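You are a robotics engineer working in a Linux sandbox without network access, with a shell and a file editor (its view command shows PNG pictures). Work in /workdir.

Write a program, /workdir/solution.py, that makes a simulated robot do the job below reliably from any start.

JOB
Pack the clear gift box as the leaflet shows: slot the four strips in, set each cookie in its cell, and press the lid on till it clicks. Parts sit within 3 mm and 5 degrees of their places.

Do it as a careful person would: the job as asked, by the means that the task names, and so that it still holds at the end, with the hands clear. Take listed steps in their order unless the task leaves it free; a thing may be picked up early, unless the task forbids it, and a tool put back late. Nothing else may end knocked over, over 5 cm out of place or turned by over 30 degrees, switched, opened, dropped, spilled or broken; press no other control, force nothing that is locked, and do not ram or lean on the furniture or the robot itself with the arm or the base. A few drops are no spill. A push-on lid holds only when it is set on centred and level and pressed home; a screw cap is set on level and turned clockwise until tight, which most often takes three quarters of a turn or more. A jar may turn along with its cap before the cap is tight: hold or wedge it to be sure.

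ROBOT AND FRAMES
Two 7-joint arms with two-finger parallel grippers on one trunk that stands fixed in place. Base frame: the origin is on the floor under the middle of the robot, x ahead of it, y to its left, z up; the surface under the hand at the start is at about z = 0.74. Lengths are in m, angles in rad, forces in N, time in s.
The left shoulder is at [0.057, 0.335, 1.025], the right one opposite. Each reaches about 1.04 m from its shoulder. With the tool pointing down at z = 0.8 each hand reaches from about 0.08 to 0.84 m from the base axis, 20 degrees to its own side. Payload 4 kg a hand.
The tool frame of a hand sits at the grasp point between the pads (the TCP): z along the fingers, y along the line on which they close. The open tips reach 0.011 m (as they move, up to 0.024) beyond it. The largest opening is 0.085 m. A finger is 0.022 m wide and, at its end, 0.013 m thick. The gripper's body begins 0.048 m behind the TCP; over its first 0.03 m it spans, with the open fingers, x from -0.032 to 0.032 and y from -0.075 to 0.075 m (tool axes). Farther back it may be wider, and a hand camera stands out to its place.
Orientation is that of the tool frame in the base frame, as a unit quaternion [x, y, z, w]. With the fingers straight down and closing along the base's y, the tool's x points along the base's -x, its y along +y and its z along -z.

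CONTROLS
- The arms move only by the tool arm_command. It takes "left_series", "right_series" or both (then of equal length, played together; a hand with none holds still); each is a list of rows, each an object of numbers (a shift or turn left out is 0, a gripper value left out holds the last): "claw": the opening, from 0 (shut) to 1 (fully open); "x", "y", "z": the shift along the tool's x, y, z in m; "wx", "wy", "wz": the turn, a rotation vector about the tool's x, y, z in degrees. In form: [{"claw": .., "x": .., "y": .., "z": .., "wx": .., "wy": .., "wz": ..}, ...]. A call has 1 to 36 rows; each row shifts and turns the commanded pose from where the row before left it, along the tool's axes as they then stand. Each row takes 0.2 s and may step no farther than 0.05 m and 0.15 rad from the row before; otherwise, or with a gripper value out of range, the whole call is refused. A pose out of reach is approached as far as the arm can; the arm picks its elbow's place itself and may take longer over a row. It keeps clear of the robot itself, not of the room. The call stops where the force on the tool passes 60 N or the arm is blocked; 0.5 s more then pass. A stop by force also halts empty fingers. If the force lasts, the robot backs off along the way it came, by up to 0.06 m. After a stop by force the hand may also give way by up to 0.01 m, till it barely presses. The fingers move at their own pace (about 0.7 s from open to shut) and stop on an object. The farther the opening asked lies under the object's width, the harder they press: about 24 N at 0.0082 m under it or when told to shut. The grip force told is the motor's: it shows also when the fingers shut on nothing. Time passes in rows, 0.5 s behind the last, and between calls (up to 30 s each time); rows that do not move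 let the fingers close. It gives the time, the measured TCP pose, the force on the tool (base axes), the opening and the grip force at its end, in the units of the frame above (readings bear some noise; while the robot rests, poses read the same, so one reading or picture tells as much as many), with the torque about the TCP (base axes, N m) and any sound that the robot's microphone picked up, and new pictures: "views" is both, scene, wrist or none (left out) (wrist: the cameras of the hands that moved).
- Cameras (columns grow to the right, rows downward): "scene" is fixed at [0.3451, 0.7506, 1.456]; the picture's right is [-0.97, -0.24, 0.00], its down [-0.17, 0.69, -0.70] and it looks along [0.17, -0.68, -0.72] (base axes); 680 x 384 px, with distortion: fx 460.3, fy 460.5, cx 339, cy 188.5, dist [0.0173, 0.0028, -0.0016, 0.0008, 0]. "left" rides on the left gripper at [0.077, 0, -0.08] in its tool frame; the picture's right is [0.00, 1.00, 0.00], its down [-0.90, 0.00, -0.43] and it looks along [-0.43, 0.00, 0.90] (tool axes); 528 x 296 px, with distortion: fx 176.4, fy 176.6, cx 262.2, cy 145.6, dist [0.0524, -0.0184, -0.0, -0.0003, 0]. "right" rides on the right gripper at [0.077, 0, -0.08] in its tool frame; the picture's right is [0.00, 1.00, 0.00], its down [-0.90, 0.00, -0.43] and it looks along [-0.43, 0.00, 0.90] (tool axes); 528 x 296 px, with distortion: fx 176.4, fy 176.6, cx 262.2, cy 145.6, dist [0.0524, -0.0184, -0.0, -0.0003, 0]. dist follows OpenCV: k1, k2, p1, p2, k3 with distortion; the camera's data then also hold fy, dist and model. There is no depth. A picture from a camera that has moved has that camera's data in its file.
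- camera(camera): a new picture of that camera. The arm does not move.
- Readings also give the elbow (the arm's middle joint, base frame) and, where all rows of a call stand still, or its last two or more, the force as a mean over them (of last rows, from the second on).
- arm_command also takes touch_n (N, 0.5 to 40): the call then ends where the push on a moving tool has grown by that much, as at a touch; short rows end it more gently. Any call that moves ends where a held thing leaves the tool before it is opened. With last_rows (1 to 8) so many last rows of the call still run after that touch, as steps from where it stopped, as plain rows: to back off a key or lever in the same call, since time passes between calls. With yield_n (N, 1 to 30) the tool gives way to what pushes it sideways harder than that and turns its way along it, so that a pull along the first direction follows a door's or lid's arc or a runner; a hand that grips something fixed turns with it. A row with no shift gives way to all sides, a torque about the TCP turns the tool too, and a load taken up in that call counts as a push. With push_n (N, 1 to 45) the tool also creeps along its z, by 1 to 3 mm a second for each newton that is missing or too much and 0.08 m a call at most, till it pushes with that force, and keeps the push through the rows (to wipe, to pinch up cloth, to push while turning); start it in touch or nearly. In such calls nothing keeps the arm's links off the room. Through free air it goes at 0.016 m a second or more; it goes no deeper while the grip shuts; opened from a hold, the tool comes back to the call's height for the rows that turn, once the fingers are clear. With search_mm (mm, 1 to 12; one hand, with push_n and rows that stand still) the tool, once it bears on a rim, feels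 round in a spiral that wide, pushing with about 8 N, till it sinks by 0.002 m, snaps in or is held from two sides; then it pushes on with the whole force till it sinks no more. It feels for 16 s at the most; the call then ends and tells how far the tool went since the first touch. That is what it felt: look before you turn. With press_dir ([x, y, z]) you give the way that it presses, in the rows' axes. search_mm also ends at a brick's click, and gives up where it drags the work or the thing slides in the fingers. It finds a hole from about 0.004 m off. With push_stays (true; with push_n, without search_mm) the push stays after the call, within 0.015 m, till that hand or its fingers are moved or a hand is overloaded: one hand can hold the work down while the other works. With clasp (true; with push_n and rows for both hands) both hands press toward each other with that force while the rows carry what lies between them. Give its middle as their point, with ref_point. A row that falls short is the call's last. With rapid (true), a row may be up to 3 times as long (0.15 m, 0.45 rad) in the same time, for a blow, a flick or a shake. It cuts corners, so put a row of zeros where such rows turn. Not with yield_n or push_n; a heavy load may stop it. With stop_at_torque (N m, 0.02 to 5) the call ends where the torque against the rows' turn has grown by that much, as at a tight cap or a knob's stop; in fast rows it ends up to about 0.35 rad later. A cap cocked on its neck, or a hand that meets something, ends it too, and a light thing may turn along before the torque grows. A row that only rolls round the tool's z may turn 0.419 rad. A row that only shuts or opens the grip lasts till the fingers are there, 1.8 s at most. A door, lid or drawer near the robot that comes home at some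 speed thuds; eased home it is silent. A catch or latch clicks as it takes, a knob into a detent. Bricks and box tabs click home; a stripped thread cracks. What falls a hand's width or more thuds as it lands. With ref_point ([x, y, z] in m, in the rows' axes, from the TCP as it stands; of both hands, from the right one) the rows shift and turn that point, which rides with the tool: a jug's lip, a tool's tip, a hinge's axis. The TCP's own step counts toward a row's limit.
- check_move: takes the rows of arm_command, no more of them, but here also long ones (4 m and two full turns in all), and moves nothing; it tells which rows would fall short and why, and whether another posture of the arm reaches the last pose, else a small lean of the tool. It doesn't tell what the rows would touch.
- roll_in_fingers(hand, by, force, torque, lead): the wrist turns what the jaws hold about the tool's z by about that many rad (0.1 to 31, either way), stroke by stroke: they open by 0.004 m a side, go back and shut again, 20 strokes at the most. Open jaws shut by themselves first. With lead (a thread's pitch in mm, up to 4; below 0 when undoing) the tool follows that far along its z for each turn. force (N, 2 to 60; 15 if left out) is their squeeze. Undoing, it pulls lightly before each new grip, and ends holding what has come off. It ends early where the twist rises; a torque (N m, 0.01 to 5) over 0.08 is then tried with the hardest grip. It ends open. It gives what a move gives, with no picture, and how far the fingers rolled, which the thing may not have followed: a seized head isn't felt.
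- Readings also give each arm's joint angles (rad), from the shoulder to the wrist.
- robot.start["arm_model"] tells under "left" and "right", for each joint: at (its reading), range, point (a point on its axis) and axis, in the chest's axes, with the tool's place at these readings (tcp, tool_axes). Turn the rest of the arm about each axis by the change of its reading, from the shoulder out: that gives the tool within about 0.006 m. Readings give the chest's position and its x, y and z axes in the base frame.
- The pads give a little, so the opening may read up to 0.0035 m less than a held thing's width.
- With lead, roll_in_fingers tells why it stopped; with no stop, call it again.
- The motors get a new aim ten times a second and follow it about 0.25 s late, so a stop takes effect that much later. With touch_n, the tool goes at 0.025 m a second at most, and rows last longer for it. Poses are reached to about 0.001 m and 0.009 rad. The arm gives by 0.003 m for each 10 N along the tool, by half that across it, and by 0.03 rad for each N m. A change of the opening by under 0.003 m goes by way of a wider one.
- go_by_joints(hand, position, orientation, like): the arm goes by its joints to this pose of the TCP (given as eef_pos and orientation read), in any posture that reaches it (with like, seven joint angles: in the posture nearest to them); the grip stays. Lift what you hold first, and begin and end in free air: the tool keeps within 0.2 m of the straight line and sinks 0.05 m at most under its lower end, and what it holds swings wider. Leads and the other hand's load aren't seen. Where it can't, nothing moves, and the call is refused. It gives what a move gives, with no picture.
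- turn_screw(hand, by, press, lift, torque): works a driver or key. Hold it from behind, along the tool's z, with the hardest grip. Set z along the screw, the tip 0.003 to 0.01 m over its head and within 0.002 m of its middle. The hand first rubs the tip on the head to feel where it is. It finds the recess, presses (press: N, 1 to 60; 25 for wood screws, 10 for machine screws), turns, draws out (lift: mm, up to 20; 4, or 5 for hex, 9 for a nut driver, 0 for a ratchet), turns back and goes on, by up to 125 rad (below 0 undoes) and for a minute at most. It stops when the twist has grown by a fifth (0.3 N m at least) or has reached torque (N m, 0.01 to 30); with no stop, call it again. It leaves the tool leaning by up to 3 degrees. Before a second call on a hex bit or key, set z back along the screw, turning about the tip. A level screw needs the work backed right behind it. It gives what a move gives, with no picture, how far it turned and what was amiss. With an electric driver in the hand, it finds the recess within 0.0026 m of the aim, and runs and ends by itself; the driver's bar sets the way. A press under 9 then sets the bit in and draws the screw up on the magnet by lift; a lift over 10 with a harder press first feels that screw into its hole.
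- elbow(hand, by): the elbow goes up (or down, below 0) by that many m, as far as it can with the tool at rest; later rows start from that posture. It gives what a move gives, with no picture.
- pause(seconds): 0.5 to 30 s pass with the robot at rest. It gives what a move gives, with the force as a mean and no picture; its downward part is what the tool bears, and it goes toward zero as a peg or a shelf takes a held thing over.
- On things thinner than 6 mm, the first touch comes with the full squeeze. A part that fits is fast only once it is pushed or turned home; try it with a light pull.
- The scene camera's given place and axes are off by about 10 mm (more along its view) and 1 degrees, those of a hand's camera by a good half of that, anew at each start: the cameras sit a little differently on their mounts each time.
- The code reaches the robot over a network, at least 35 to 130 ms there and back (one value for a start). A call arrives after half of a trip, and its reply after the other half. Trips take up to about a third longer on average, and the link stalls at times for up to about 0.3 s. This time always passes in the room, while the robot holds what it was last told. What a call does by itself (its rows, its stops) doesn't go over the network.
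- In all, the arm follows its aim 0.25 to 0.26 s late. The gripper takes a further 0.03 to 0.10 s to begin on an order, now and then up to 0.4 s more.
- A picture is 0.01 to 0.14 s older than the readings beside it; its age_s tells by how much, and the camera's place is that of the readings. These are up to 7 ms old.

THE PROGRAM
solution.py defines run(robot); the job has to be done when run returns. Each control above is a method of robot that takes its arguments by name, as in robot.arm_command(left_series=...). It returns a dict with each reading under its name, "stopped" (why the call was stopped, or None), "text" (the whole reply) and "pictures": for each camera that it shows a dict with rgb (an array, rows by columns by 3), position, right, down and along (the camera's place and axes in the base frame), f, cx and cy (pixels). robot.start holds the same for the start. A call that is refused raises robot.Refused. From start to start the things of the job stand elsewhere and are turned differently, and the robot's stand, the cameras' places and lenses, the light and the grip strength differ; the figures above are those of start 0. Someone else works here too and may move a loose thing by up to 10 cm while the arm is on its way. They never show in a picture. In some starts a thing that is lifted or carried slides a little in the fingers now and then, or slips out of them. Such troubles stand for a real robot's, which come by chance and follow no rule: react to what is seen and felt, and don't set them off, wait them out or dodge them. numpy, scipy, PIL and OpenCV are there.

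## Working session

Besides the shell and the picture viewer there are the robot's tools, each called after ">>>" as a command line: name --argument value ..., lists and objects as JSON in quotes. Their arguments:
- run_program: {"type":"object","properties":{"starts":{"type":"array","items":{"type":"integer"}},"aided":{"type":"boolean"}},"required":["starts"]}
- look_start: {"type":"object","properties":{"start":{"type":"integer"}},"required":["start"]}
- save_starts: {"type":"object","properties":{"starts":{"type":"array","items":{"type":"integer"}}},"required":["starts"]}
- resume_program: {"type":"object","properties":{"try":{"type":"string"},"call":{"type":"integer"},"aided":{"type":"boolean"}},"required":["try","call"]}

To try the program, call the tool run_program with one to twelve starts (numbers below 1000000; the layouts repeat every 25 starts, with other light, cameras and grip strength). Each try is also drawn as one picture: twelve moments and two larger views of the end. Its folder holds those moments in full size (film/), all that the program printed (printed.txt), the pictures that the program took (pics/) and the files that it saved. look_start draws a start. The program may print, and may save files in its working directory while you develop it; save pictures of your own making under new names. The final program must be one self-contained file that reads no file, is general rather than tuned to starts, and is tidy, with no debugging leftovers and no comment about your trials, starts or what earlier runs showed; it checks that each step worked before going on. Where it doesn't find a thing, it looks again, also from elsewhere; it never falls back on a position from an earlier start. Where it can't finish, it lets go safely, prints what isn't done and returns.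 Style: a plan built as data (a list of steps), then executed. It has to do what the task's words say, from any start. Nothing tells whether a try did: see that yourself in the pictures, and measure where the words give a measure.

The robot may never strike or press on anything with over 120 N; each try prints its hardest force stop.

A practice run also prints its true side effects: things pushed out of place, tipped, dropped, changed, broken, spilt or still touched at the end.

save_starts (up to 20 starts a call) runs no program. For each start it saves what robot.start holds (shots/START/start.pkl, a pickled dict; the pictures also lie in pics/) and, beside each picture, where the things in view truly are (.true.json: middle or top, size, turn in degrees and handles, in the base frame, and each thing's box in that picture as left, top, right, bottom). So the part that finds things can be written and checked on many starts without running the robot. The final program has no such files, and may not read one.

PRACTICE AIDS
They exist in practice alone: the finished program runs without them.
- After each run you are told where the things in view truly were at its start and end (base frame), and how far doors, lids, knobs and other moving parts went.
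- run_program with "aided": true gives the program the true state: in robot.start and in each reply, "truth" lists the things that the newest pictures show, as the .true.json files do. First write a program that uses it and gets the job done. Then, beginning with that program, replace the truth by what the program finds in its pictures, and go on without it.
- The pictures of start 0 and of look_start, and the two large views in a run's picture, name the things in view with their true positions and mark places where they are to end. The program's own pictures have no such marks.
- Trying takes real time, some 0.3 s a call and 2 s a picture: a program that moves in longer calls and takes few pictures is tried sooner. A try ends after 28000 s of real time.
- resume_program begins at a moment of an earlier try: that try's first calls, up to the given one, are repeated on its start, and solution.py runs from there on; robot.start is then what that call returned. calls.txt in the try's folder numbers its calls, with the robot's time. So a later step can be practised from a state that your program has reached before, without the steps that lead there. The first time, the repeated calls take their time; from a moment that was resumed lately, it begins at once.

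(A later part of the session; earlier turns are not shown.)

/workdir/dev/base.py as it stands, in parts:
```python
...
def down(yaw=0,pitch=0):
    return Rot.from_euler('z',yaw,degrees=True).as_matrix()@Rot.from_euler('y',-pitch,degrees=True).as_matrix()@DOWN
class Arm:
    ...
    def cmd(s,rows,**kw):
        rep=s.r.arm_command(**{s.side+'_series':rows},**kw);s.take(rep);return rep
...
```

View /workdir/dev/m1.png

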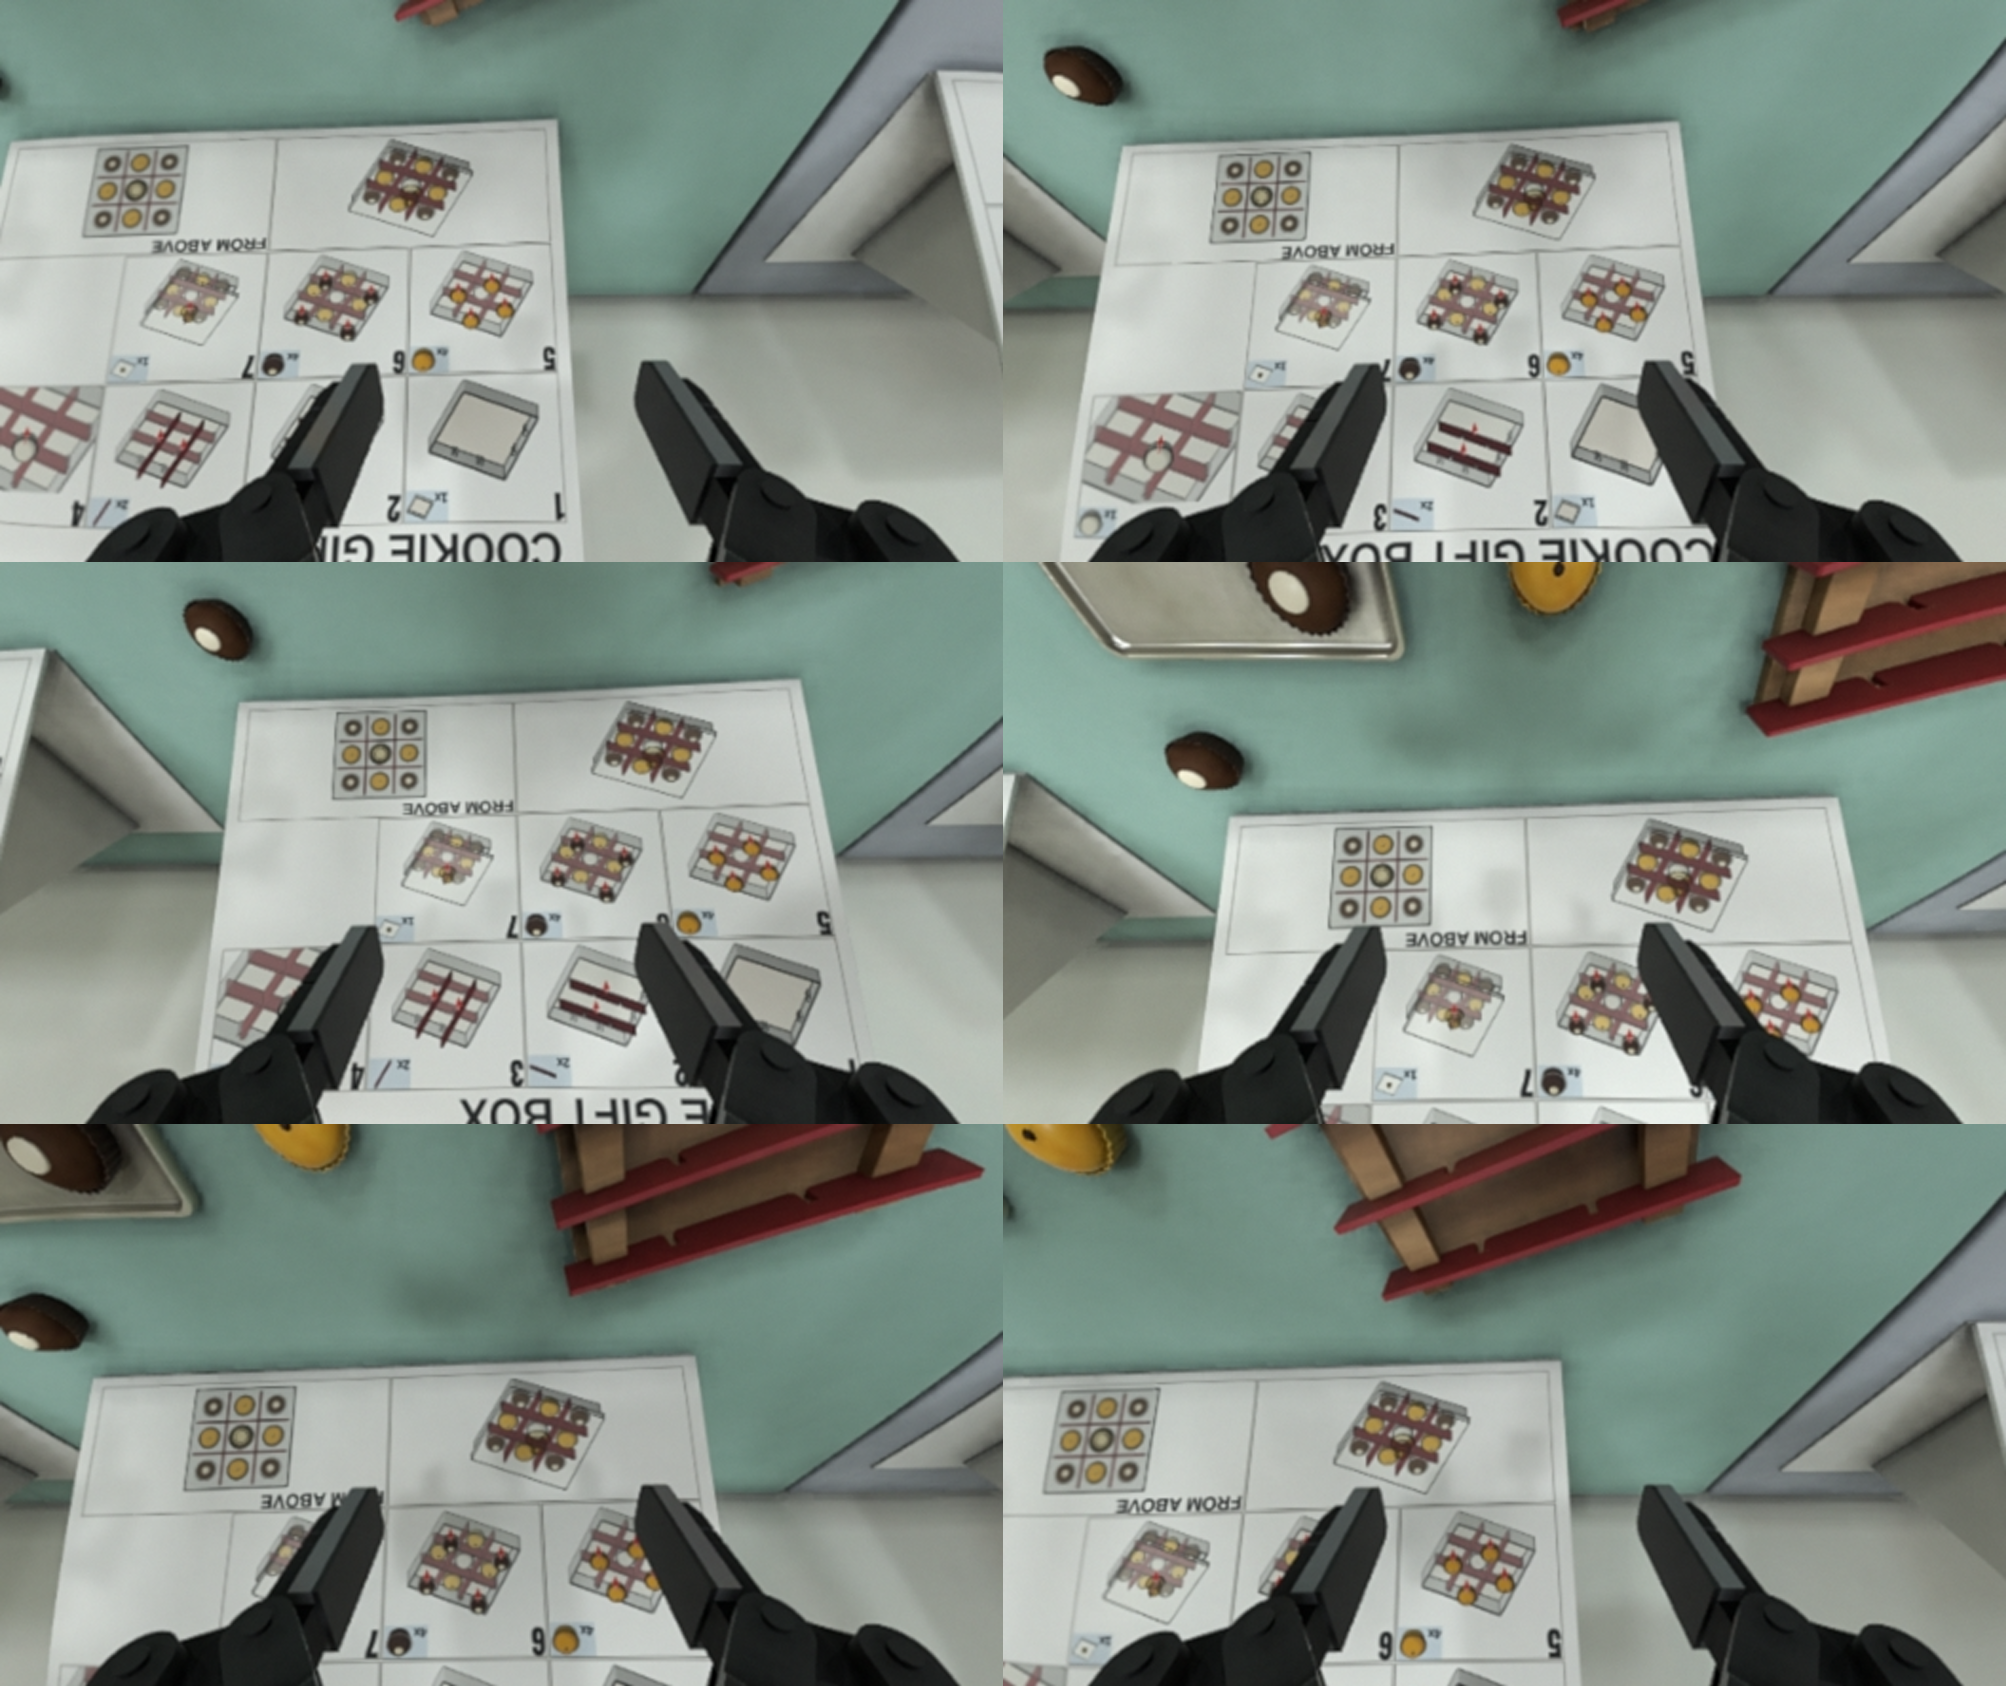

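View /workdir/dev/m2.png

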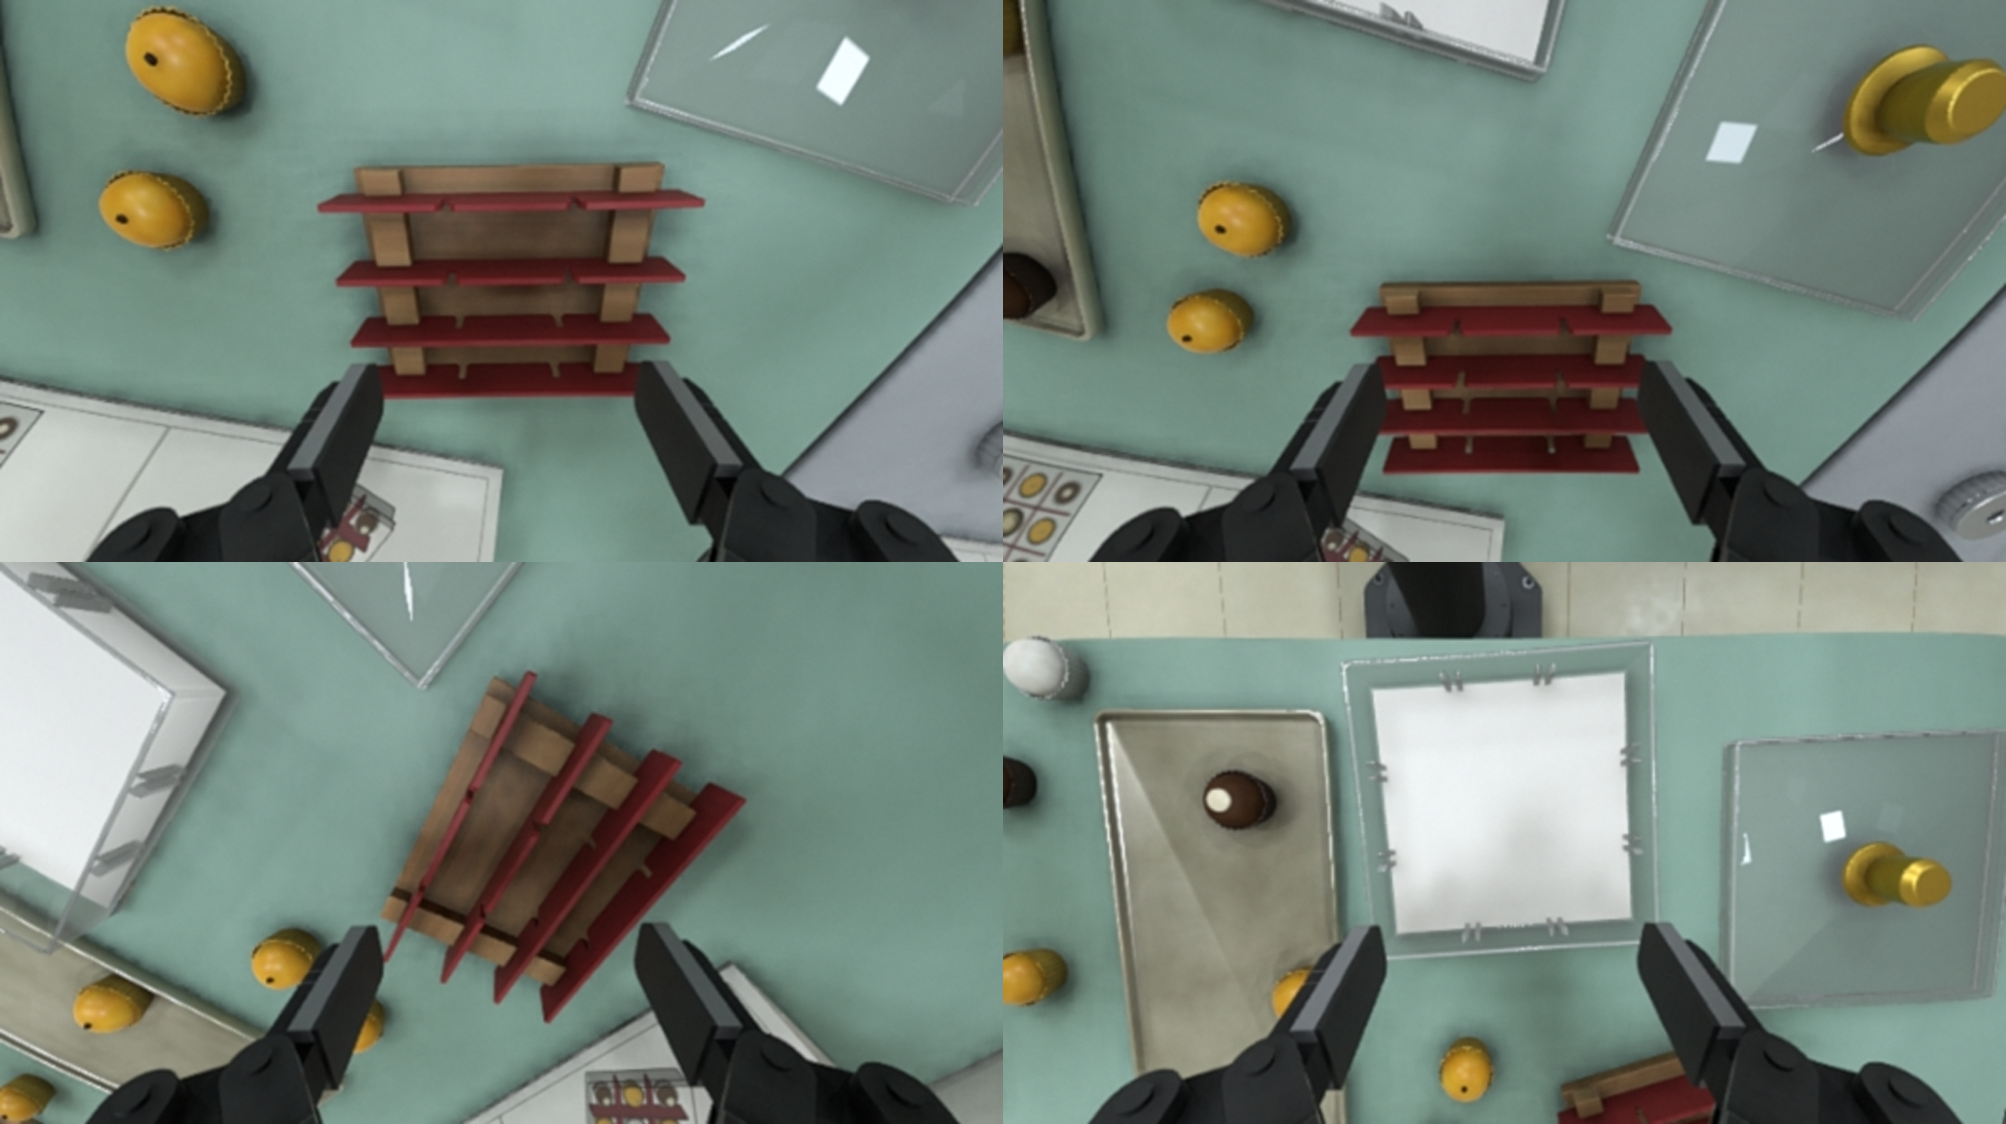

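View /workdir/dev/m3.png

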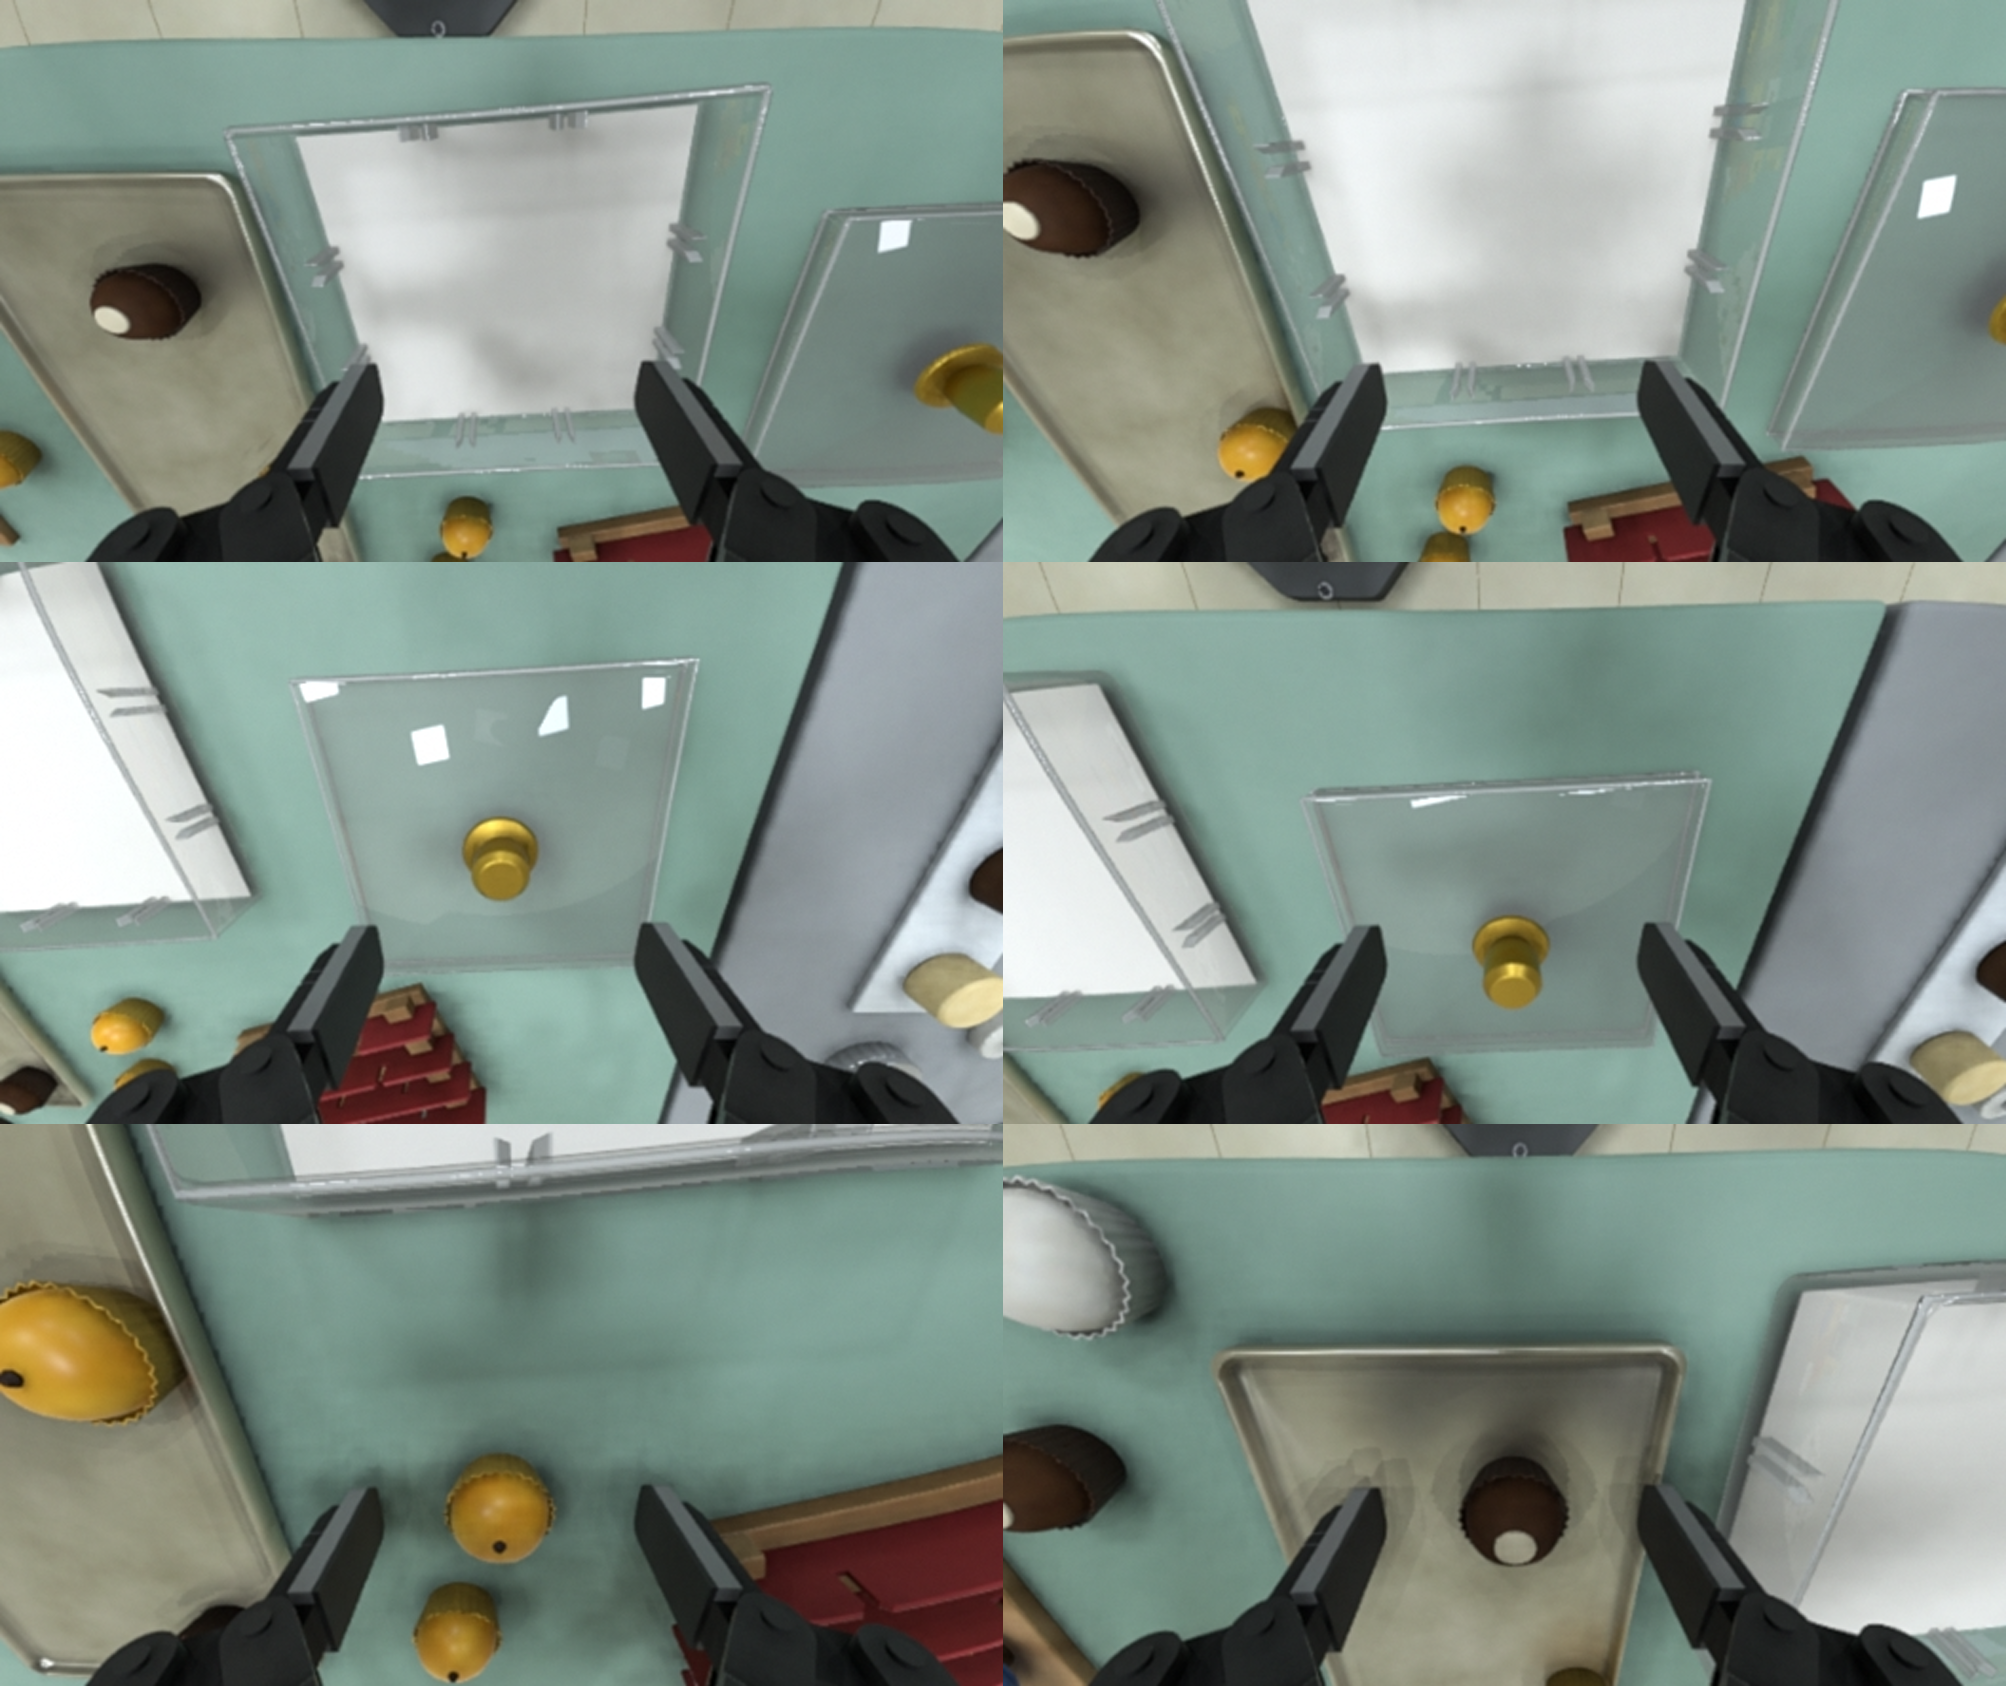

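```bash
cd /workdir; cat > dev/explore2.py <<'E'
def run(robot):
    L=Arm(robot,'left')
    pc=L.p.copy();Rc=L.R.copy()
    def mv(p,R=None,hold=0,step=0.04,**kw):
        nonlocal pc,Rc
        R=Rc if R is None else R
        p=np.array(p,float)
        rows=L.rows(p,R,step,p0=pc,R0=Rc)+[dict(x=0.)]*hold
        m0=L.p.copy()
        rep=L.cmd(rows,**kw)
        print('to',p,'dcmd',(p-pc)*1000,'dmeas',(L.p-m0)*1000,'e',(L.p-p)*1000,'deg',np.degrees(Rot.from_matrix(L.R@R.T).as_rotvec()).round(2),rep['stopped'],rep['time'],rep['left_wrist_force'])
        pc,Rc=p,R
        return rep
    P=np.array([0.5,0.15,0.85])
    mv(P,down(0))
    mv(P);mv(P,hold=5)
    for d in [[1,0,0],[1,0,0],[1,0,0],[-1,0,0],[-1,0,0],[-1,0,0],[0,.5,0],[0,.5,0],[0,.5,0],[0,-.5,0],[0,-.5,0],[0,-.5,0],[0,0,-10],[0,0,-10],[0,0,-10],[0,0,10],[0,0,20],[0.2,0,0],[0.2,0,0],[0.2,0,0],[0.2,0,0]]:
        P=P+np.array(d)/1000;mv(P)
    for d in [[100,0,0],[-100,0,0],[0,100,0],[0,-100,0],[0,0,100],[0,0,-100]]:
        P=P+np.array(d)/1000;mv(P);mv(P,hold=3)
    for a in [0.3,0.6,0.9,0.6,0.3,0,45,90,135,180,90,0]:
        mv(P,down(a))
    r=robot.check_move(left_series=L.rows([0.85,0.0,0.8],down(0),step=1));print(r)
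    r=robot.check_move(left_series=L.rows([0.6,0.2,0.8],down(-90),step=1,ang=3));print(r)
E
cat dev/base.py dev/explore2.py > solution.py
```

```text
(no output)
```

>>> run_program --starts '[0]'

```text
start 0: the program ran to its end; ended at 58 s after 50 calls; force stops 0; side effects: none; picture: runs/005_start0/film.png
truly, at the start (base frame, m): clear gift box middle [0.453, 0.119, 0.758], turned -87.0 degrees; red divider strip middle [0.632, 0.225, 0.76], turned -72.0 degrees; red divider strip middle [0.664, 0.235, 0.76], turned -72.0 degrees; red divider strip middle [0.695, 0.245, 0.76], turned -72.0 degrees; red divider strip middle [0.727, 0.255, 0.76], turned -72.0 degrees; white sugar cookie middle [0.371, -0.147, 0.753], turned -7.0 degrees; yellow pineapple cookie middle [0.556, -0.184, 0.753], turned 94.0 degrees; yellow pineapple cookie middle [0.568, -0.008, 0.757], turned -157.0 degrees; yellow pineapple cookie middle [0.686, 0.074, 0.753], turned -41.0 degrees; yellow pineapple cookie middle [0.622, 0.092, 0.753], turned 75.0 degrees; brown cocoa cookie middle [0.447, -0.039, 0.757], turned 90.0 degrees; brown cocoa cookie middle [0.435, -0.188, 0.753], turned -86.0 degrees; brown cocoa cookie middle [0.692, -0.021, 0.757], turned 144.0 degrees; brown cocoa cookie middle [0.78, -0.119, 0.753], turned -171.0 degrees; clear square lid middle [0.495, 0.342, 0.76], turned 2.0 degrees; blue grooved ring middle [0.533, -0.281, 0.765], turned -90.0 degrees
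truly, at the end (base frame, m): clear gift box middle [0.453, 0.119, 0.758], turned -87.0 degrees; red divider strip middle [0.632, 0.225, 0.76], turned -72.0 degrees; red divider strip middle [0.664, 0.235, 0.76], turned -72.0 degrees; red divider strip middle [0.695, 0.245, 0.76], turned -72.0 degrees; red divider strip middle [0.727, 0.255, 0.76], turned -72.0 degrees; white sugar cookie middle [0.371, -0.147, 0.753], turned -7.0 degrees; yellow pineapple cookie middle [0.556, -0.184, 0.753], turned 94.0 degrees; yellow pineapple cookie middle [0.568, -0.008, 0.757], turned -157.0 degrees; yellow pineapple cookie middle [0.686, 0.074, 0.753], turned -41.0 degrees; yellow pineapple cookie middle [0.622, 0.092, 0.753], turned 75.0 degrees; brown cocoa cookie middle [0.447, -0.039, 0.757], turned 90.0 degrees; brown cocoa cookie middle [0.435, -0.188, 0.753], turned -86.0 degrees; brown cocoa cookie middle [0.692, -0.021, 0.757], turned 144.0 degrees; brown cocoa cookie middle [0.78, -0.119, 0.753], turned -171.0 degrees; clear square lid middle [0.495, 0.342, 0.76], turned 2.0 degrees; wooden strip rack middle [0.679, 0.24, 0.749], turned -72.0 degrees
 36.2 [-0.3, 0.1, 0.5]
to [0.5008 0.15   0.85  ] dcmd [0. 0. 0.] dmeas [0.  0.5 0.2] e [-1.1 -0.2  1.3] deg [0. 0. 0.] None 37.6 [0.0, 0.4, -0.2]
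to [0.5008 0.15   0.85  ] dcmd [0. 0. 0.] dmeas [ 0.6  0.2 -1. ] e [-0.5  0.   0.3] deg [0.   0.   0.04] None 38.4 [0.4, 0.5, -0.2]
to [0.5008 0.15   0.85  ] dcmd [0. 0. 0.] dmeas [ 0.1  0.1 -0.2] e [-0.4  0.1  0.1] deg [ 0.    0.   -0.14] None 39.3 [0.7, -0.2, 0.5]
to [0.5008 0.15   0.85  ] dcmd [0. 0. 0.] dmeas [ 0.1 -0.2 -0.6] e [-0.3 -0.1 -0.5] deg [0.   0.   0.02] None 40.1 [0.1, 0.1, 0.9]
to [0.5008 0.15   0.85  ] dcmd [0. 0. 0.] dmeas [0.3 0.1 0.4] e [ 0.   0.  -0.1] deg [ 0.    0.   -0.14] None 41.0 [0.4, 0.3, 0.3]
to [0.5008 0.15   0.85  ] dcmd [0. 0. 0.] dmeas [-0.1  0.  -0.2] e [-0.1  0.  -0.3] deg [0.   0.   0.16] None 41.8 [-0.7, 0.4, -0.1]
to [0.5008 0.15   0.85  ] dcmd [0. 0. 0.] dmeas [-0.1  1.2  0.3] e [-0.2  1.2  0. ] deg [0. 0. 0.] None 42.6 [-0.7, 0.2, 0.1]
to [0.5008 0.15   0.85  ] dcmd [0. 0. 0.] dmeas [ 0.1 -0.6 -0.2] e [-0.1  0.6 -0.2] deg [0.06 0.15 0.03] None 44.6 [-0.4, -0.4, 0.3]
to [0.5008 0.15   0.85  ] dcmd [0. 0. 0.] dmeas [ 0.1 -0.4  0.6] e [0.  0.2 0.4] deg [-0.08  0.08  0.4 ] None 46.6 [0.4, 0.2, 0.0]
to [0.5008 0.15   0.85  ] dcmd [0. 0. 0.] dmeas [0.4 0.5 0. ] e [0.4 0.7 0.4] deg [-0.21  0.09 -0.03] None 48.6 [0.1, -0.7, -0.2]
to [0.5008 0.15   0.85  ] dcmd [0. 0. 0.] dmeas [-1.1 -0.1 -0.2] e [-0.7  0.6  0.2] deg [-0.11  0.23  0.23] None 50.7 [0.0, -0.3, 0.3]
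to [0.5008 0.15   0.85  ] dcmd [0. 0. 0.] dmeas [ 0.4 -0.9 -0.5] e [-0.3 -0.3 -0.3] deg [ 0.16 -0.    0.16] None 54.1 [-0.5, -0.7, -0.2]
to [0.5008 0.15   0.85  ] dcmd [0. 0. 0.] dmeas [-0.4  0.5  0.2] e [-0.7  0.2 -0.1] deg [ 0.11  0.   -0.23] None 57.5 [-0.4, -0.7, 0.4]
{'stopped': None, 'text': 'left hand would fall short: row 1 (row 1: joint 4 at its end (1 is at the shoulder); short by 0.127 m and 0.0 rad; no clear posture reaches the last pose from here)', 'left hand would fall short': 'row 1 (row 1: joint 4 at its end (1 is at the shoulder); short by 0.127 m and 0.0 rad; no clear posture reaches the last pose from here)', 'pictures': {}}
{'stopped': None, 'text': 'left hand would fall short: row 1 (row 1: joint 7 at its end (1 is at the shoulder); short by 0.035 m and 0.454 rad; another posture of the arm reaches the last pose)', 'left hand would fall short': 'row 1 (row 1: joint 7 at its end (1 is at the shoulder); short by 0.035 m and 0.454 rad; another posture of the arm reaches the last pose)', 'pictures': {}}
```

```bash
cd /workdir; cat $(ls -d runs/* | tail -1)/printed.txt | sed 's/  */ /g'
```

```text
to [0.5 0.15 0.85] dcmd [ 19.8 -104.7 -173. ] dmeas [ 18.3 -105.4 -172.8] e [-1.5 -0.7 0.2] deg [0.11 0.11 0. ] None 1.8 [0.6, 1.2, 0.1]
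to [0.5 0.15 0.85] dcmd [0. 0. 0.] dmeas [-0.1 0.1 -0.1] e [-1.6 -0.6 0.1] deg [0. 0. 0.] None 2.6 [-0.1, -0.1, -0.3]
to [0.5 0.15 0.85] dcmd [0. 0. 0.] dmeas [0.1 0. 0.1] e [-1.5 -0.6 0.2] deg [0. 0. 0.] None 4.4 [0.0, -0.5, 0.0]
to [0.501 0.15 0.85 ] dcmd [1. 0. 0.] dmeas [ 0.7 0.3 -0.1] e [-1.8 -0.3 0.1] deg [0. 0. 0.] None 5.2 [0.9, 0.0, 0.0]
to [0.502 0.15 0.85 ] dcmd [1. 0. 0.] dmeas [2.2 0.5 0. ] e [-0.6 0.2 0.1] deg [0. 0. 0.] None 6.1 [0.3, -0.2, -0.5]
to [0.503 0.15 0.85 ] dcmd [1. 0. 0.] dmeas [ 0.8 0.4 -0.1] e [-0.8 0.6 0. ] deg [0. 0. 0.] None 6.9 [0.2, 0.7, 0.1]
to [0.502 0.15 0.85 ] dcmd [-1. 0. 0.] dmeas [ 0. 0. -0.1] e [ 0.2 0.6 -0.1] deg [0. 0. 0.] None 7.7 [-0.2, 0.5, 0.8]
to [0.501 0.15 0.85 ] dcmd [-1. 0. 0.] dmeas [-1.2 -0.2 0.4] e [0. 0.4 0.3] deg [0. 0. 0.] None 8.5 [0.1, -0.4, 0.1]
to [0.5 0.15 0.85] dcmd [-1. 0. 0.] dmeas [-0.8 -0.4 -0.1] e [0.2 0. 0.2] deg [0. 0. 0.] None 9.3 [-0.9, 0.7, 0.2]
to [0.5 0.1505 0.85 ] dcmd [0. 0.5 0. ] dmeas [-0.1 1.2 0.1] e [0.1 0.7 0.3] deg [0. 0. 0.] None 10.2 [0.7, -0.3, 0.0]
to [0.5 0.151 0.85 ] dcmd [0. 0.5 0. ] dmeas [ 0. -0.1 0.1] e [0.1 0.1 0.4] deg [0. 0. 0.] None 11.0 [-0.4, -0.2, 0.3]
to [0.5 0.1515 0.85 ] dcmd [0. 0.5 0. ] dmeas [ 0. 0. -0.1] e [ 0.1 -0.4 0.3] deg [0. 0. 0.] None 11.8 [-0.1, -0.2, -0.6]
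to [0.5 0.151 0.85 ] dcmd [ 0. -0.5 0. ] dmeas [0. 0. 0.] e [0.1 0.1 0.3] deg [0. 0. 0.] None 12.6 [-0.8, 0.1, 0.1]
to [0.5 0.1505 0.85 ] dcmd [ 0. -0.5 0. ] dmeas [-0.8 -0.4 -0.1] e [-0.7 0.2 0.2] deg [0. 0. 0.] None 13.4 [-0.4, 0.4, 0.1]
to [0.5 0.15 0.85] dcmd [ 0. -0.5 0. ] dmeas [ 0. -1.1 0.3] e [-0.7 -0.4 0.5] deg [0. 0. 0.] None 14.2 [-0.5, -1.2, 0.2]
to [0.5 0.15 0.84] dcmd [ 0. 0. -10.] dmeas [ 0.1 0.1 -11.1] e [-0.6 -0.3 -0.6] deg [ 0. 0. -0.11] None 15.3 [0.4, 0.4, -0.2]
to [0.5 0.15 0.83] dcmd [ 0. 0. -10.] dmeas [ 0. -0.2 -9.6] e [-0.6 -0.5 -0.2] deg [0. 0. 0.] None 16.1 [-0.5, 0.1, 0.0]
to [0.5 0.15 0.82] dcmd [ 0. 0. -10.] dmeas [ 0.6 0.2 -10.3] e [ 0. -0.3 -0.5] deg [0. 0. 0.] None 16.9 [-0.2, -0.2, -0.4]
to [0.5 0.15 0.83] dcmd [ 0. 0. 10.] dmeas [-0.4 -0.1 10. ] e [-0.4 -0.4 -0.5] deg [0. 0. 0.] None 17.7 [0.6, 0.0, -0.4]
to [0.5 0.15 0.85] dcmd [ 0. 0. 20.] dmeas [-0.1 1.8 20.6] e [-0.5 1.4 0.1] deg [ 0. -0.11 0. ] None 18.5 [-0.6, -0.2, -0.7]
to [0.5002 0.15 0.85 ] dcmd [0.2 0. 0. ] dmeas [ 0.6 0.4 -0.2] e [-0.1 1.8 -0.1] deg [0. 0. 0.] None 19.4 [0.0, -0.7, 0.3]
to [0.5004 0.15 0.85 ] dcmd [0.2 0. 0. ] dmeas [-0.1 -0.1 -0.1] e [-0.4 1.7 -0.2] deg [0. 0. 0.] None 20.2 [0.6, 0.2, -0.3]
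to [0.5006 0.15 0.85 ] dcmd [0.2 0. 0. ] dmeas [ 0.4 -1.3 0.2] e [-0.2 0.4 0. ] deg [0. 0. 0.] None 21.0 [0.4, 0.0, -0.8]
to [0.5008 0.15 0.85 ] dcmd [0.2 0. 0. ] dmeas [ 0. 0.1 -0.1] e [-0.4 0.5 -0.1] deg [0. 0. 0.] None 21.8 [-0.2, -0.3, 1.1]
to [0.6008 0.15 0.85 ] dcmd [100. 0. 0.] dmeas [100.7 -0.6 1.2] e [ 0.3 -0.1 1.1] deg [-0.11 0.23 0. ] None 23.0 [0.1, -0.3, 0.1]
to [0.6008 0.15 0.85 ] dcmd [0. 0. 0.] dmeas [-0.6 0.4 0. ] e [-0.3 0.3 1.1] deg [0. 0. 0.] None 24.4 [-0.1, -0.4, -0.1]
to [0.5008 0.15 0.85 ] dcmd [-100. 0. 0.] dmeas [-100.1 0.3 -1.1] e [-0.4 0.6 0. ] deg [ 0. -0.23 0. ] None 25.6 [0.2, 0.0, 0.4]
to [0.5008 0.15 0.85 ] dcmd [0. 0. 0.] dmeas [-0.3 -0.1 0.2] e [-0.7 0.5 0.2] deg [0. 0. 0.] None 27.0 [0.1, -0.6, 0.9]
to [0.5008 0.25 0.85 ] dcmd [ 0. 100. 0.] dmeas [ 0.5 100.5 -0.7] e [-0.2 1. -0.5] deg [-0.23 -0.11 -0.11] None 28.3 [0.3, -0.2, 0.2]
to [0.5008 0.25 0.85 ] dcmd [0. 0. 0.] dmeas [0.3 0.3 0.2] e [ 0.1 1.3 -0.3] deg [0. 0. 0.] None 29.7 [0.1, 0.4, 0.0]
to [0.5008 0.15 0.85 ] dcmd [ 0. -100. 0.] dmeas [ -0.7 -101.3 -1. ] e [-0.6 0. -1.3] deg [0.23 0. 0.11] None 30.9 [0.7, 0.0, -0.2]
to [0.5008 0.15 0.85 ] dcmd [0. 0. 0.] dmeas [-0.2 -0.2 0.1] e [-0.8 -0.2 -1.2] deg [0. 0. 0.] None 32.3 [0.0, -0.4, -0.5]
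to [0.5008 0.15 0.95 ] dcmd [ 0. 0. 100.] dmeas [ -1. 1.3 101.7] e [-1.8 1.1 0.5] deg [-0.11 -0.11 0. ] None 33.5 [-0.2, 0.3, -0.8]
to [0.5008 0.15 0.95 ] dcmd [0. 0. 0.] dmeas [-0.1 0. 0.2] e [-1.9 1.1 0.7] deg [0. 0. 0.] None 35.0 [0.1, 0.0, 0.0]
to [0.5008 0.15 0.85 ] dcmd [ 0. 0. -100.] dmeas [ 0.8 -1.8 -99.6] e [-1.1 -0.7 1.1] deg [0. 0. 0.] None 36.2 [-0.3, 0.1, 0.5]
to [0.5008 0.15 0.85 ] dcmd [0. 0. 0.] dmeas [0. 0.5 0.2] e [-1.1 -0.2 1.3] deg [0. 0. 0.] None 37.6 [0.0, 0.4, -0.2]
to [0.5008 0.15 0.85 ] dcmd [0. 0. 0.] dmeas [ 0.6 0.2 -1. ] e [-0.5 0. 0.3] deg [0. 0. 0.04] None 38.4 [0.4, 0.5, -0.2]
to [0.5008 0.15 0.85 ] dcmd [0. 0. 0.] dmeas [ 0.1 0.1 -0.2] e [-0.4 0.1 0.1] deg [ 0. 0. -0.14] None 39.3 [0.7, -0.2, 0.5]
to [0.5008 0.15 0.85 ] dcmd [0. 0. 0.] dmeas [ 0.1 -0.2 -0.6] e [-0.3 -0.1 -0.5] deg [0. 0. 0.02] None 40.1 [0.1, 0.1, 0.9]
to [0.5008 0.15 0.85 ] dcmd [0. 0. 0.] dmeas [0.3 0.1 0.4] e [ 0. 0. -0.1] deg [ 0. 0. -0.14] None 41.0 [0.4, 0.3, 0.3]
to [0.5008 0.15 0.85 ] dcmd [0. 0. 0.] dmeas [-0.1 0. -0.2] e [-0.1 0. -0.3] deg [0. 0. 0.16] None 41.8 [-0.7, 0.4, -0.1]
to [0.5008 0.15 0.85 ] dcmd [0. 0. 0.] dmeas [-0.1 1.2 0.3] e [-0.2 1.2 0. ] deg [0. 0. 0.] None 42.6 [-0.7, 0.2, 0.1]
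to [0.5008 0.15 0.85 ] dcmd [0. 0. 0.] dmeas [ 0.1 -0.6 -0.2] e [-0.1 0.6 -0.2] deg [0.06 0.15 0.03] None 44.6 [-0.4, -0.4, 0.3]
to [0.5008 0.15 0.85 ] dcmd [0. 0. 0.] dmeas [ 0.1 -0.4 0.6] e [0. 0.2 0.4] deg [-0.08 0.08 0.4 ] None 46.6 [0.4, 0.2, 0.0]
to [0.5008 0.15 0.85 ] dcmd [0. 0. 0.] dmeas [0.4 0.5 0. ] e [0.4 0.7 0.4] deg [-0.21 0.09 -0.03] None 48.6 [0.1, -0.7, -0.2]
to [0.5008 0.15 0.85 ] dcmd [0. 0. 0.] dmeas [-1.1 -0.1 -0.2] e [-0.7 0.6 0.2] deg [-0.11 0.23 0.23] None 50.7 [0.0, -0.3, 0.3]
to [0.5008 0.15 0.85 ] dcmd [0. 0. 0.] dmeas [ 0.4 -0.9 -0.5] e [-0.3 -0.3 -0.3] deg [ 0.16 -0. 0.16] None 54.1 [-0.5, -0.7, -0.2]
to [0.5008 0.15 0.85 ] dcmd [0. 0. 0.] dmeas [-0.4 0.5 0.2] e [-0.7 0.2 -0.1] deg [ 0.11 0. -0.23] None 57.5 [-0.4, -0.7, 0.4]
{'stopped': None, 'text': 'left hand would fall short: row 1 (row 1: joint 4 at its end (1 is at the shoulder); short by 0.127 m and 0.0 rad; no clear posture reaches the last pose from here)', 'left hand would fall short': 'row 1 (row 1: joint 4 at its end (1 is at the shoulder); short by 0.127 m and 0.0 rad; no clear posture reaches the last pose from here)', 'pictures': {}}
{'stopped': None, 'text': 'left hand would fall short: row 1 (row 1: joint 7 at its end (1 is at the shoulder); short by 0.035 m and 0.454 rad; another posture of the arm reaches the last pose)', 'left hand would fall short': 'row 1 (row 1: joint 7 at its end (1 is at the shoulder); short by 0.035 m and 0.454 rad; another posture of the arm reaches the last pose)', 'pictures': {}}
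```

```bash
cd /workdir; cat > dev/base.py <<'E'
import numpy as np, cv2, pickle, os, time
from scipy.spatial.transform import Rotation as Rot
np.set_printoptions(precision=4,suppress=True,linewidth=200)
DOWN=np.array([[-1.,0,0],[0,1,0],[0,0,-1]])
CAM=np.array([0.077,0,-0.08])
def down(yaw=0,pitch=0,roll=0):
    return Rot.from_euler('z',yaw,degrees=True).as_matrix()@Rot.from_euler('y',-pitch,degrees=True).as_matrix()@Rot.from_euler('x',roll,degrees=True).as_matrix()@DOWN
def aim(target,dist,yaw,pitch,roll=0,up=0.0):
    R=down(yaw,pitch,roll)
    a=np.radians(25.5-up)
    along=R@np.array([-np.sin(a),0,np.cos(a)])
    return np.array(target)-dist*along-R@CAM,R
class Arm:
    def __init__(s,robot,side):
        s.r=robot;s.side=side;s.take(robot.start);s.log=[];s.pc=s.p.copy();s.Rc=s.R.copy();s.verbose=True
    def take(s,rep):
        s.rep=rep
        if s.side+'_eef_pos' in rep:
            s.p=np.array(rep[s.side+'_eef_pos']);s.R=Rot.from_quat(rep[s.side+'_orientation']).as_matrix()
            s.F=np.array(rep[s.side+'_wrist_force']);s.w=rep[s.side+'_grip_width']
    def rows(s,p,R,step=0.04,ang=0.12):
        p0=s.pc;R0=s.Rc
        p=np.array(p,float)
        w=Rot.from_matrix(R0.T@R).as_rotvec()
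        n=int(max(1,np.ceil(np.linalg.norm(p-p0)/step),np.ceil(np.linalg.norm(w)/ang)))
        rows=[];Rc=R0.copy()
        for i in range(n):
            d=Rc.T@(p-p0)/n; wd=np.degrees(w/n)
            rows.append(dict(x=d[0],y=d[1],z=d[2],wx=wd[0],wy=wd[1],wz=wd[2]))
            Rc=Rc@Rot.from_rotvec(w/n).as_matrix()
        return [{k:float(v) for k,v in r.items()} for r in rows]
    def cmd(s,rows,**kw):
        rep=s.r.arm_command(**{s.side+'_series':rows},**kw);s.take(rep);return rep
    def go(s,p,R=None,claw=None,step=0.04,hold=0,**kw):
        R=s.Rc if R is None else R
        p=np.array(p,float)
        rows=s.rows(p,R,step)
        if claw is not None: rows[0]['claw']=claw
        rows+= [dict(x=0.)]*hold
        while len(rows)>36:
            s.cmd(rows[:36]);rows=rows[36:]
        rep=s.cmd(rows,**kw)
        s.pc,s.Rc=p,R
        if rep['stopped'] or np.linalg.norm(s.p-p)>0.006: s.pc,s.Rc=s.p.copy(),s.R.copy()
        if s.verbose or rep['stopped'] or np.linalg.norm(s.p-p)>0.006: print(s.side,'go',p,'e',((s.p-p)*1000).round(1),'deg',np.degrees(Rot.from_matrix(s.R@R.T).as_rotvec()).round(2),rep['stopped'],'F',s.F,'w',s.w,'t',rep['time'],[ (k,v) for k,v in rep.items() if 'sound' in k or 'heard' in k])
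        return rep
    def fine(s,p,R=None,tol=0.0004,n=3):
        R=s.Rc if R is None else R
        s.go(p,R)
        for i in range(n):
            if np.linalg.norm(s.p-p)<tol: break
            s.go(s.pc+(np.array(p)-s.p)*0.8,s.Rc)
    def grip(s,w,hold=4):
        return s.go(s.pc,claw=float(np.clip(w/0.085,0,1)),hold=hold)
    def shot(s,tag='',other=None):
        rep=s.r.camera(camera=s.side)
        pic=rep['pictures'][s.side]
        s.log.append(dict(tag=tag,p=s.p,R=s.R,pic=pic,truth=rep.get('truth'),w=s.w,other=None if other is None else (other.p,other.R,other.w)))
        return pic
    def save(s,name=None):
        pickle.dump(s.log,open(name or s.side+'.pkl','wb'))
E
cat > dev/explore3.py <<'E'
def run(robot):
    L=Arm(robot,'left');Rr=Arm(robot,'right');L.verbose=Rr.verbose=False
    B=np.array([0.453,0.119,0.745])
    Rr.go([0.45,-0.3,1.0])
    for yaw,pitch,roll,d in [(0,-15,0,.2),(0,0,0,.17),(0,15,0,.2),(45,-15,0,.22),(90,-15,0,.2),(90,-10,20,.2),(90,-10,-20,.2),(90,10,0,.18),(135,-10,0,.22),(180,-15,0,.2),(180,0,0,.17),(180,-15,0,.3)]:
        L.go(*aim(B,d,yaw,pitch,roll,up=8)); L.shot('box')
    L.go([0.453,0.119,0.9],down(93))
    for dx in [-0.025,0.025]:
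        L.go([0.453+dx,0.119,0.785],down(93),claw=0.2,hold=3); L.shot('boxnear')
    L.go([0.453,0.119,0.9],down(3))
    for dy in [-0.025,0.025]:
        L.go([0.453,0.119+dy,0.785],down(3),claw=0.2,hold=3); L.shot('boxnear')
    L.go([0.453,0.119,0.9],down(3),claw=1)
    L.go([0.5,0.35,0.95],down(3))
    for yaw,pitch,roll,d in [(0,-15,0,.2),(0,15,0,.2),(60,-15,0,.22),(90,-10,20,.2),(90,-10,-20,.2),(135,-10,0,.22),(180,-15,0,.2)]:
        if yaw==0 and pitch==-15: L.go([0.35,0.45,1.0],down(3))
        Rr.go(*aim(B,d,yaw,pitch,roll,up=8)); Rr.shot('box')
    Rr.go([0.45,-0.2,1.0],down(90))
    # strip in the left hand, seen by the right camera
    L.verbose=Rr.verbose=True
    L.go([0.632,0.225,0.85],down(108),claw=0.25)
    L.fine([0.632,0.225,0.80]);L.shot('overstrip')
    L.fine([0.632,0.225,0.78]);L.shot('atstrip')
    L.grip(0);L.shot('gripstrip')
    L.go([0.632,0.225,0.83],step=0.01);L.shot('heldstrip')
    L.go([0.5,0.15,1.0],down(0))
    Rr.go(*aim([0.5,0.15,0.99],0.2,90,55,0,up=10));Rr.shot('strip',L)
    L.go([0.5,0.15,1.0],down(90))
    Rr.shot('strip',L)
    L.save();Rr.save()
    Rr.go([0.45,-0.2,1.0],down(90))
    L.go([0.632,0.225,0.85],down(108))
    L.fine([0.632,0.225,0.80]);L.go([0.632,0.225,0.78],step=0.005,touch_n=5)
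    L.grip(0.02);L.go([0.632,0.225,0.85])
    for c in ([0.622,0.092],[0.447,-0.039]):
        L.go([c[0],c[1],0.85],down(90),claw=0.65)
        L.go([c[0],c[1],0.772+(c[1]<0)*0.004],down(90));L.shot('atcookie');L.grip(0.028);L.shot('gripcookie')
        L.go([c[0],c[1],0.85])
        L.go([0.5,0.15,1.0],down(90))
        Rr.go(*aim([0.5,0.15,0.99],0.17,90,55,0,up=10));Rr.shot('cookie',L)
        L.go([0.5,0.15,1.0],down(0));Rr.shot('cookie',L)
        Rr.go([0.45,-0.3,1.0],down(90))
        L.go([c[0],c[1],0.85],down(90))
        L.go([c[0],c[1],0.772+(c[1]<0)*0.004],down(90));L.grip(0.055)
        L.go([c[0],c[1],0.85])
    L.save();Rr.save()
E
cat dev/base.py dev/explore3.py > solution.py
```

```text
(no output)
```

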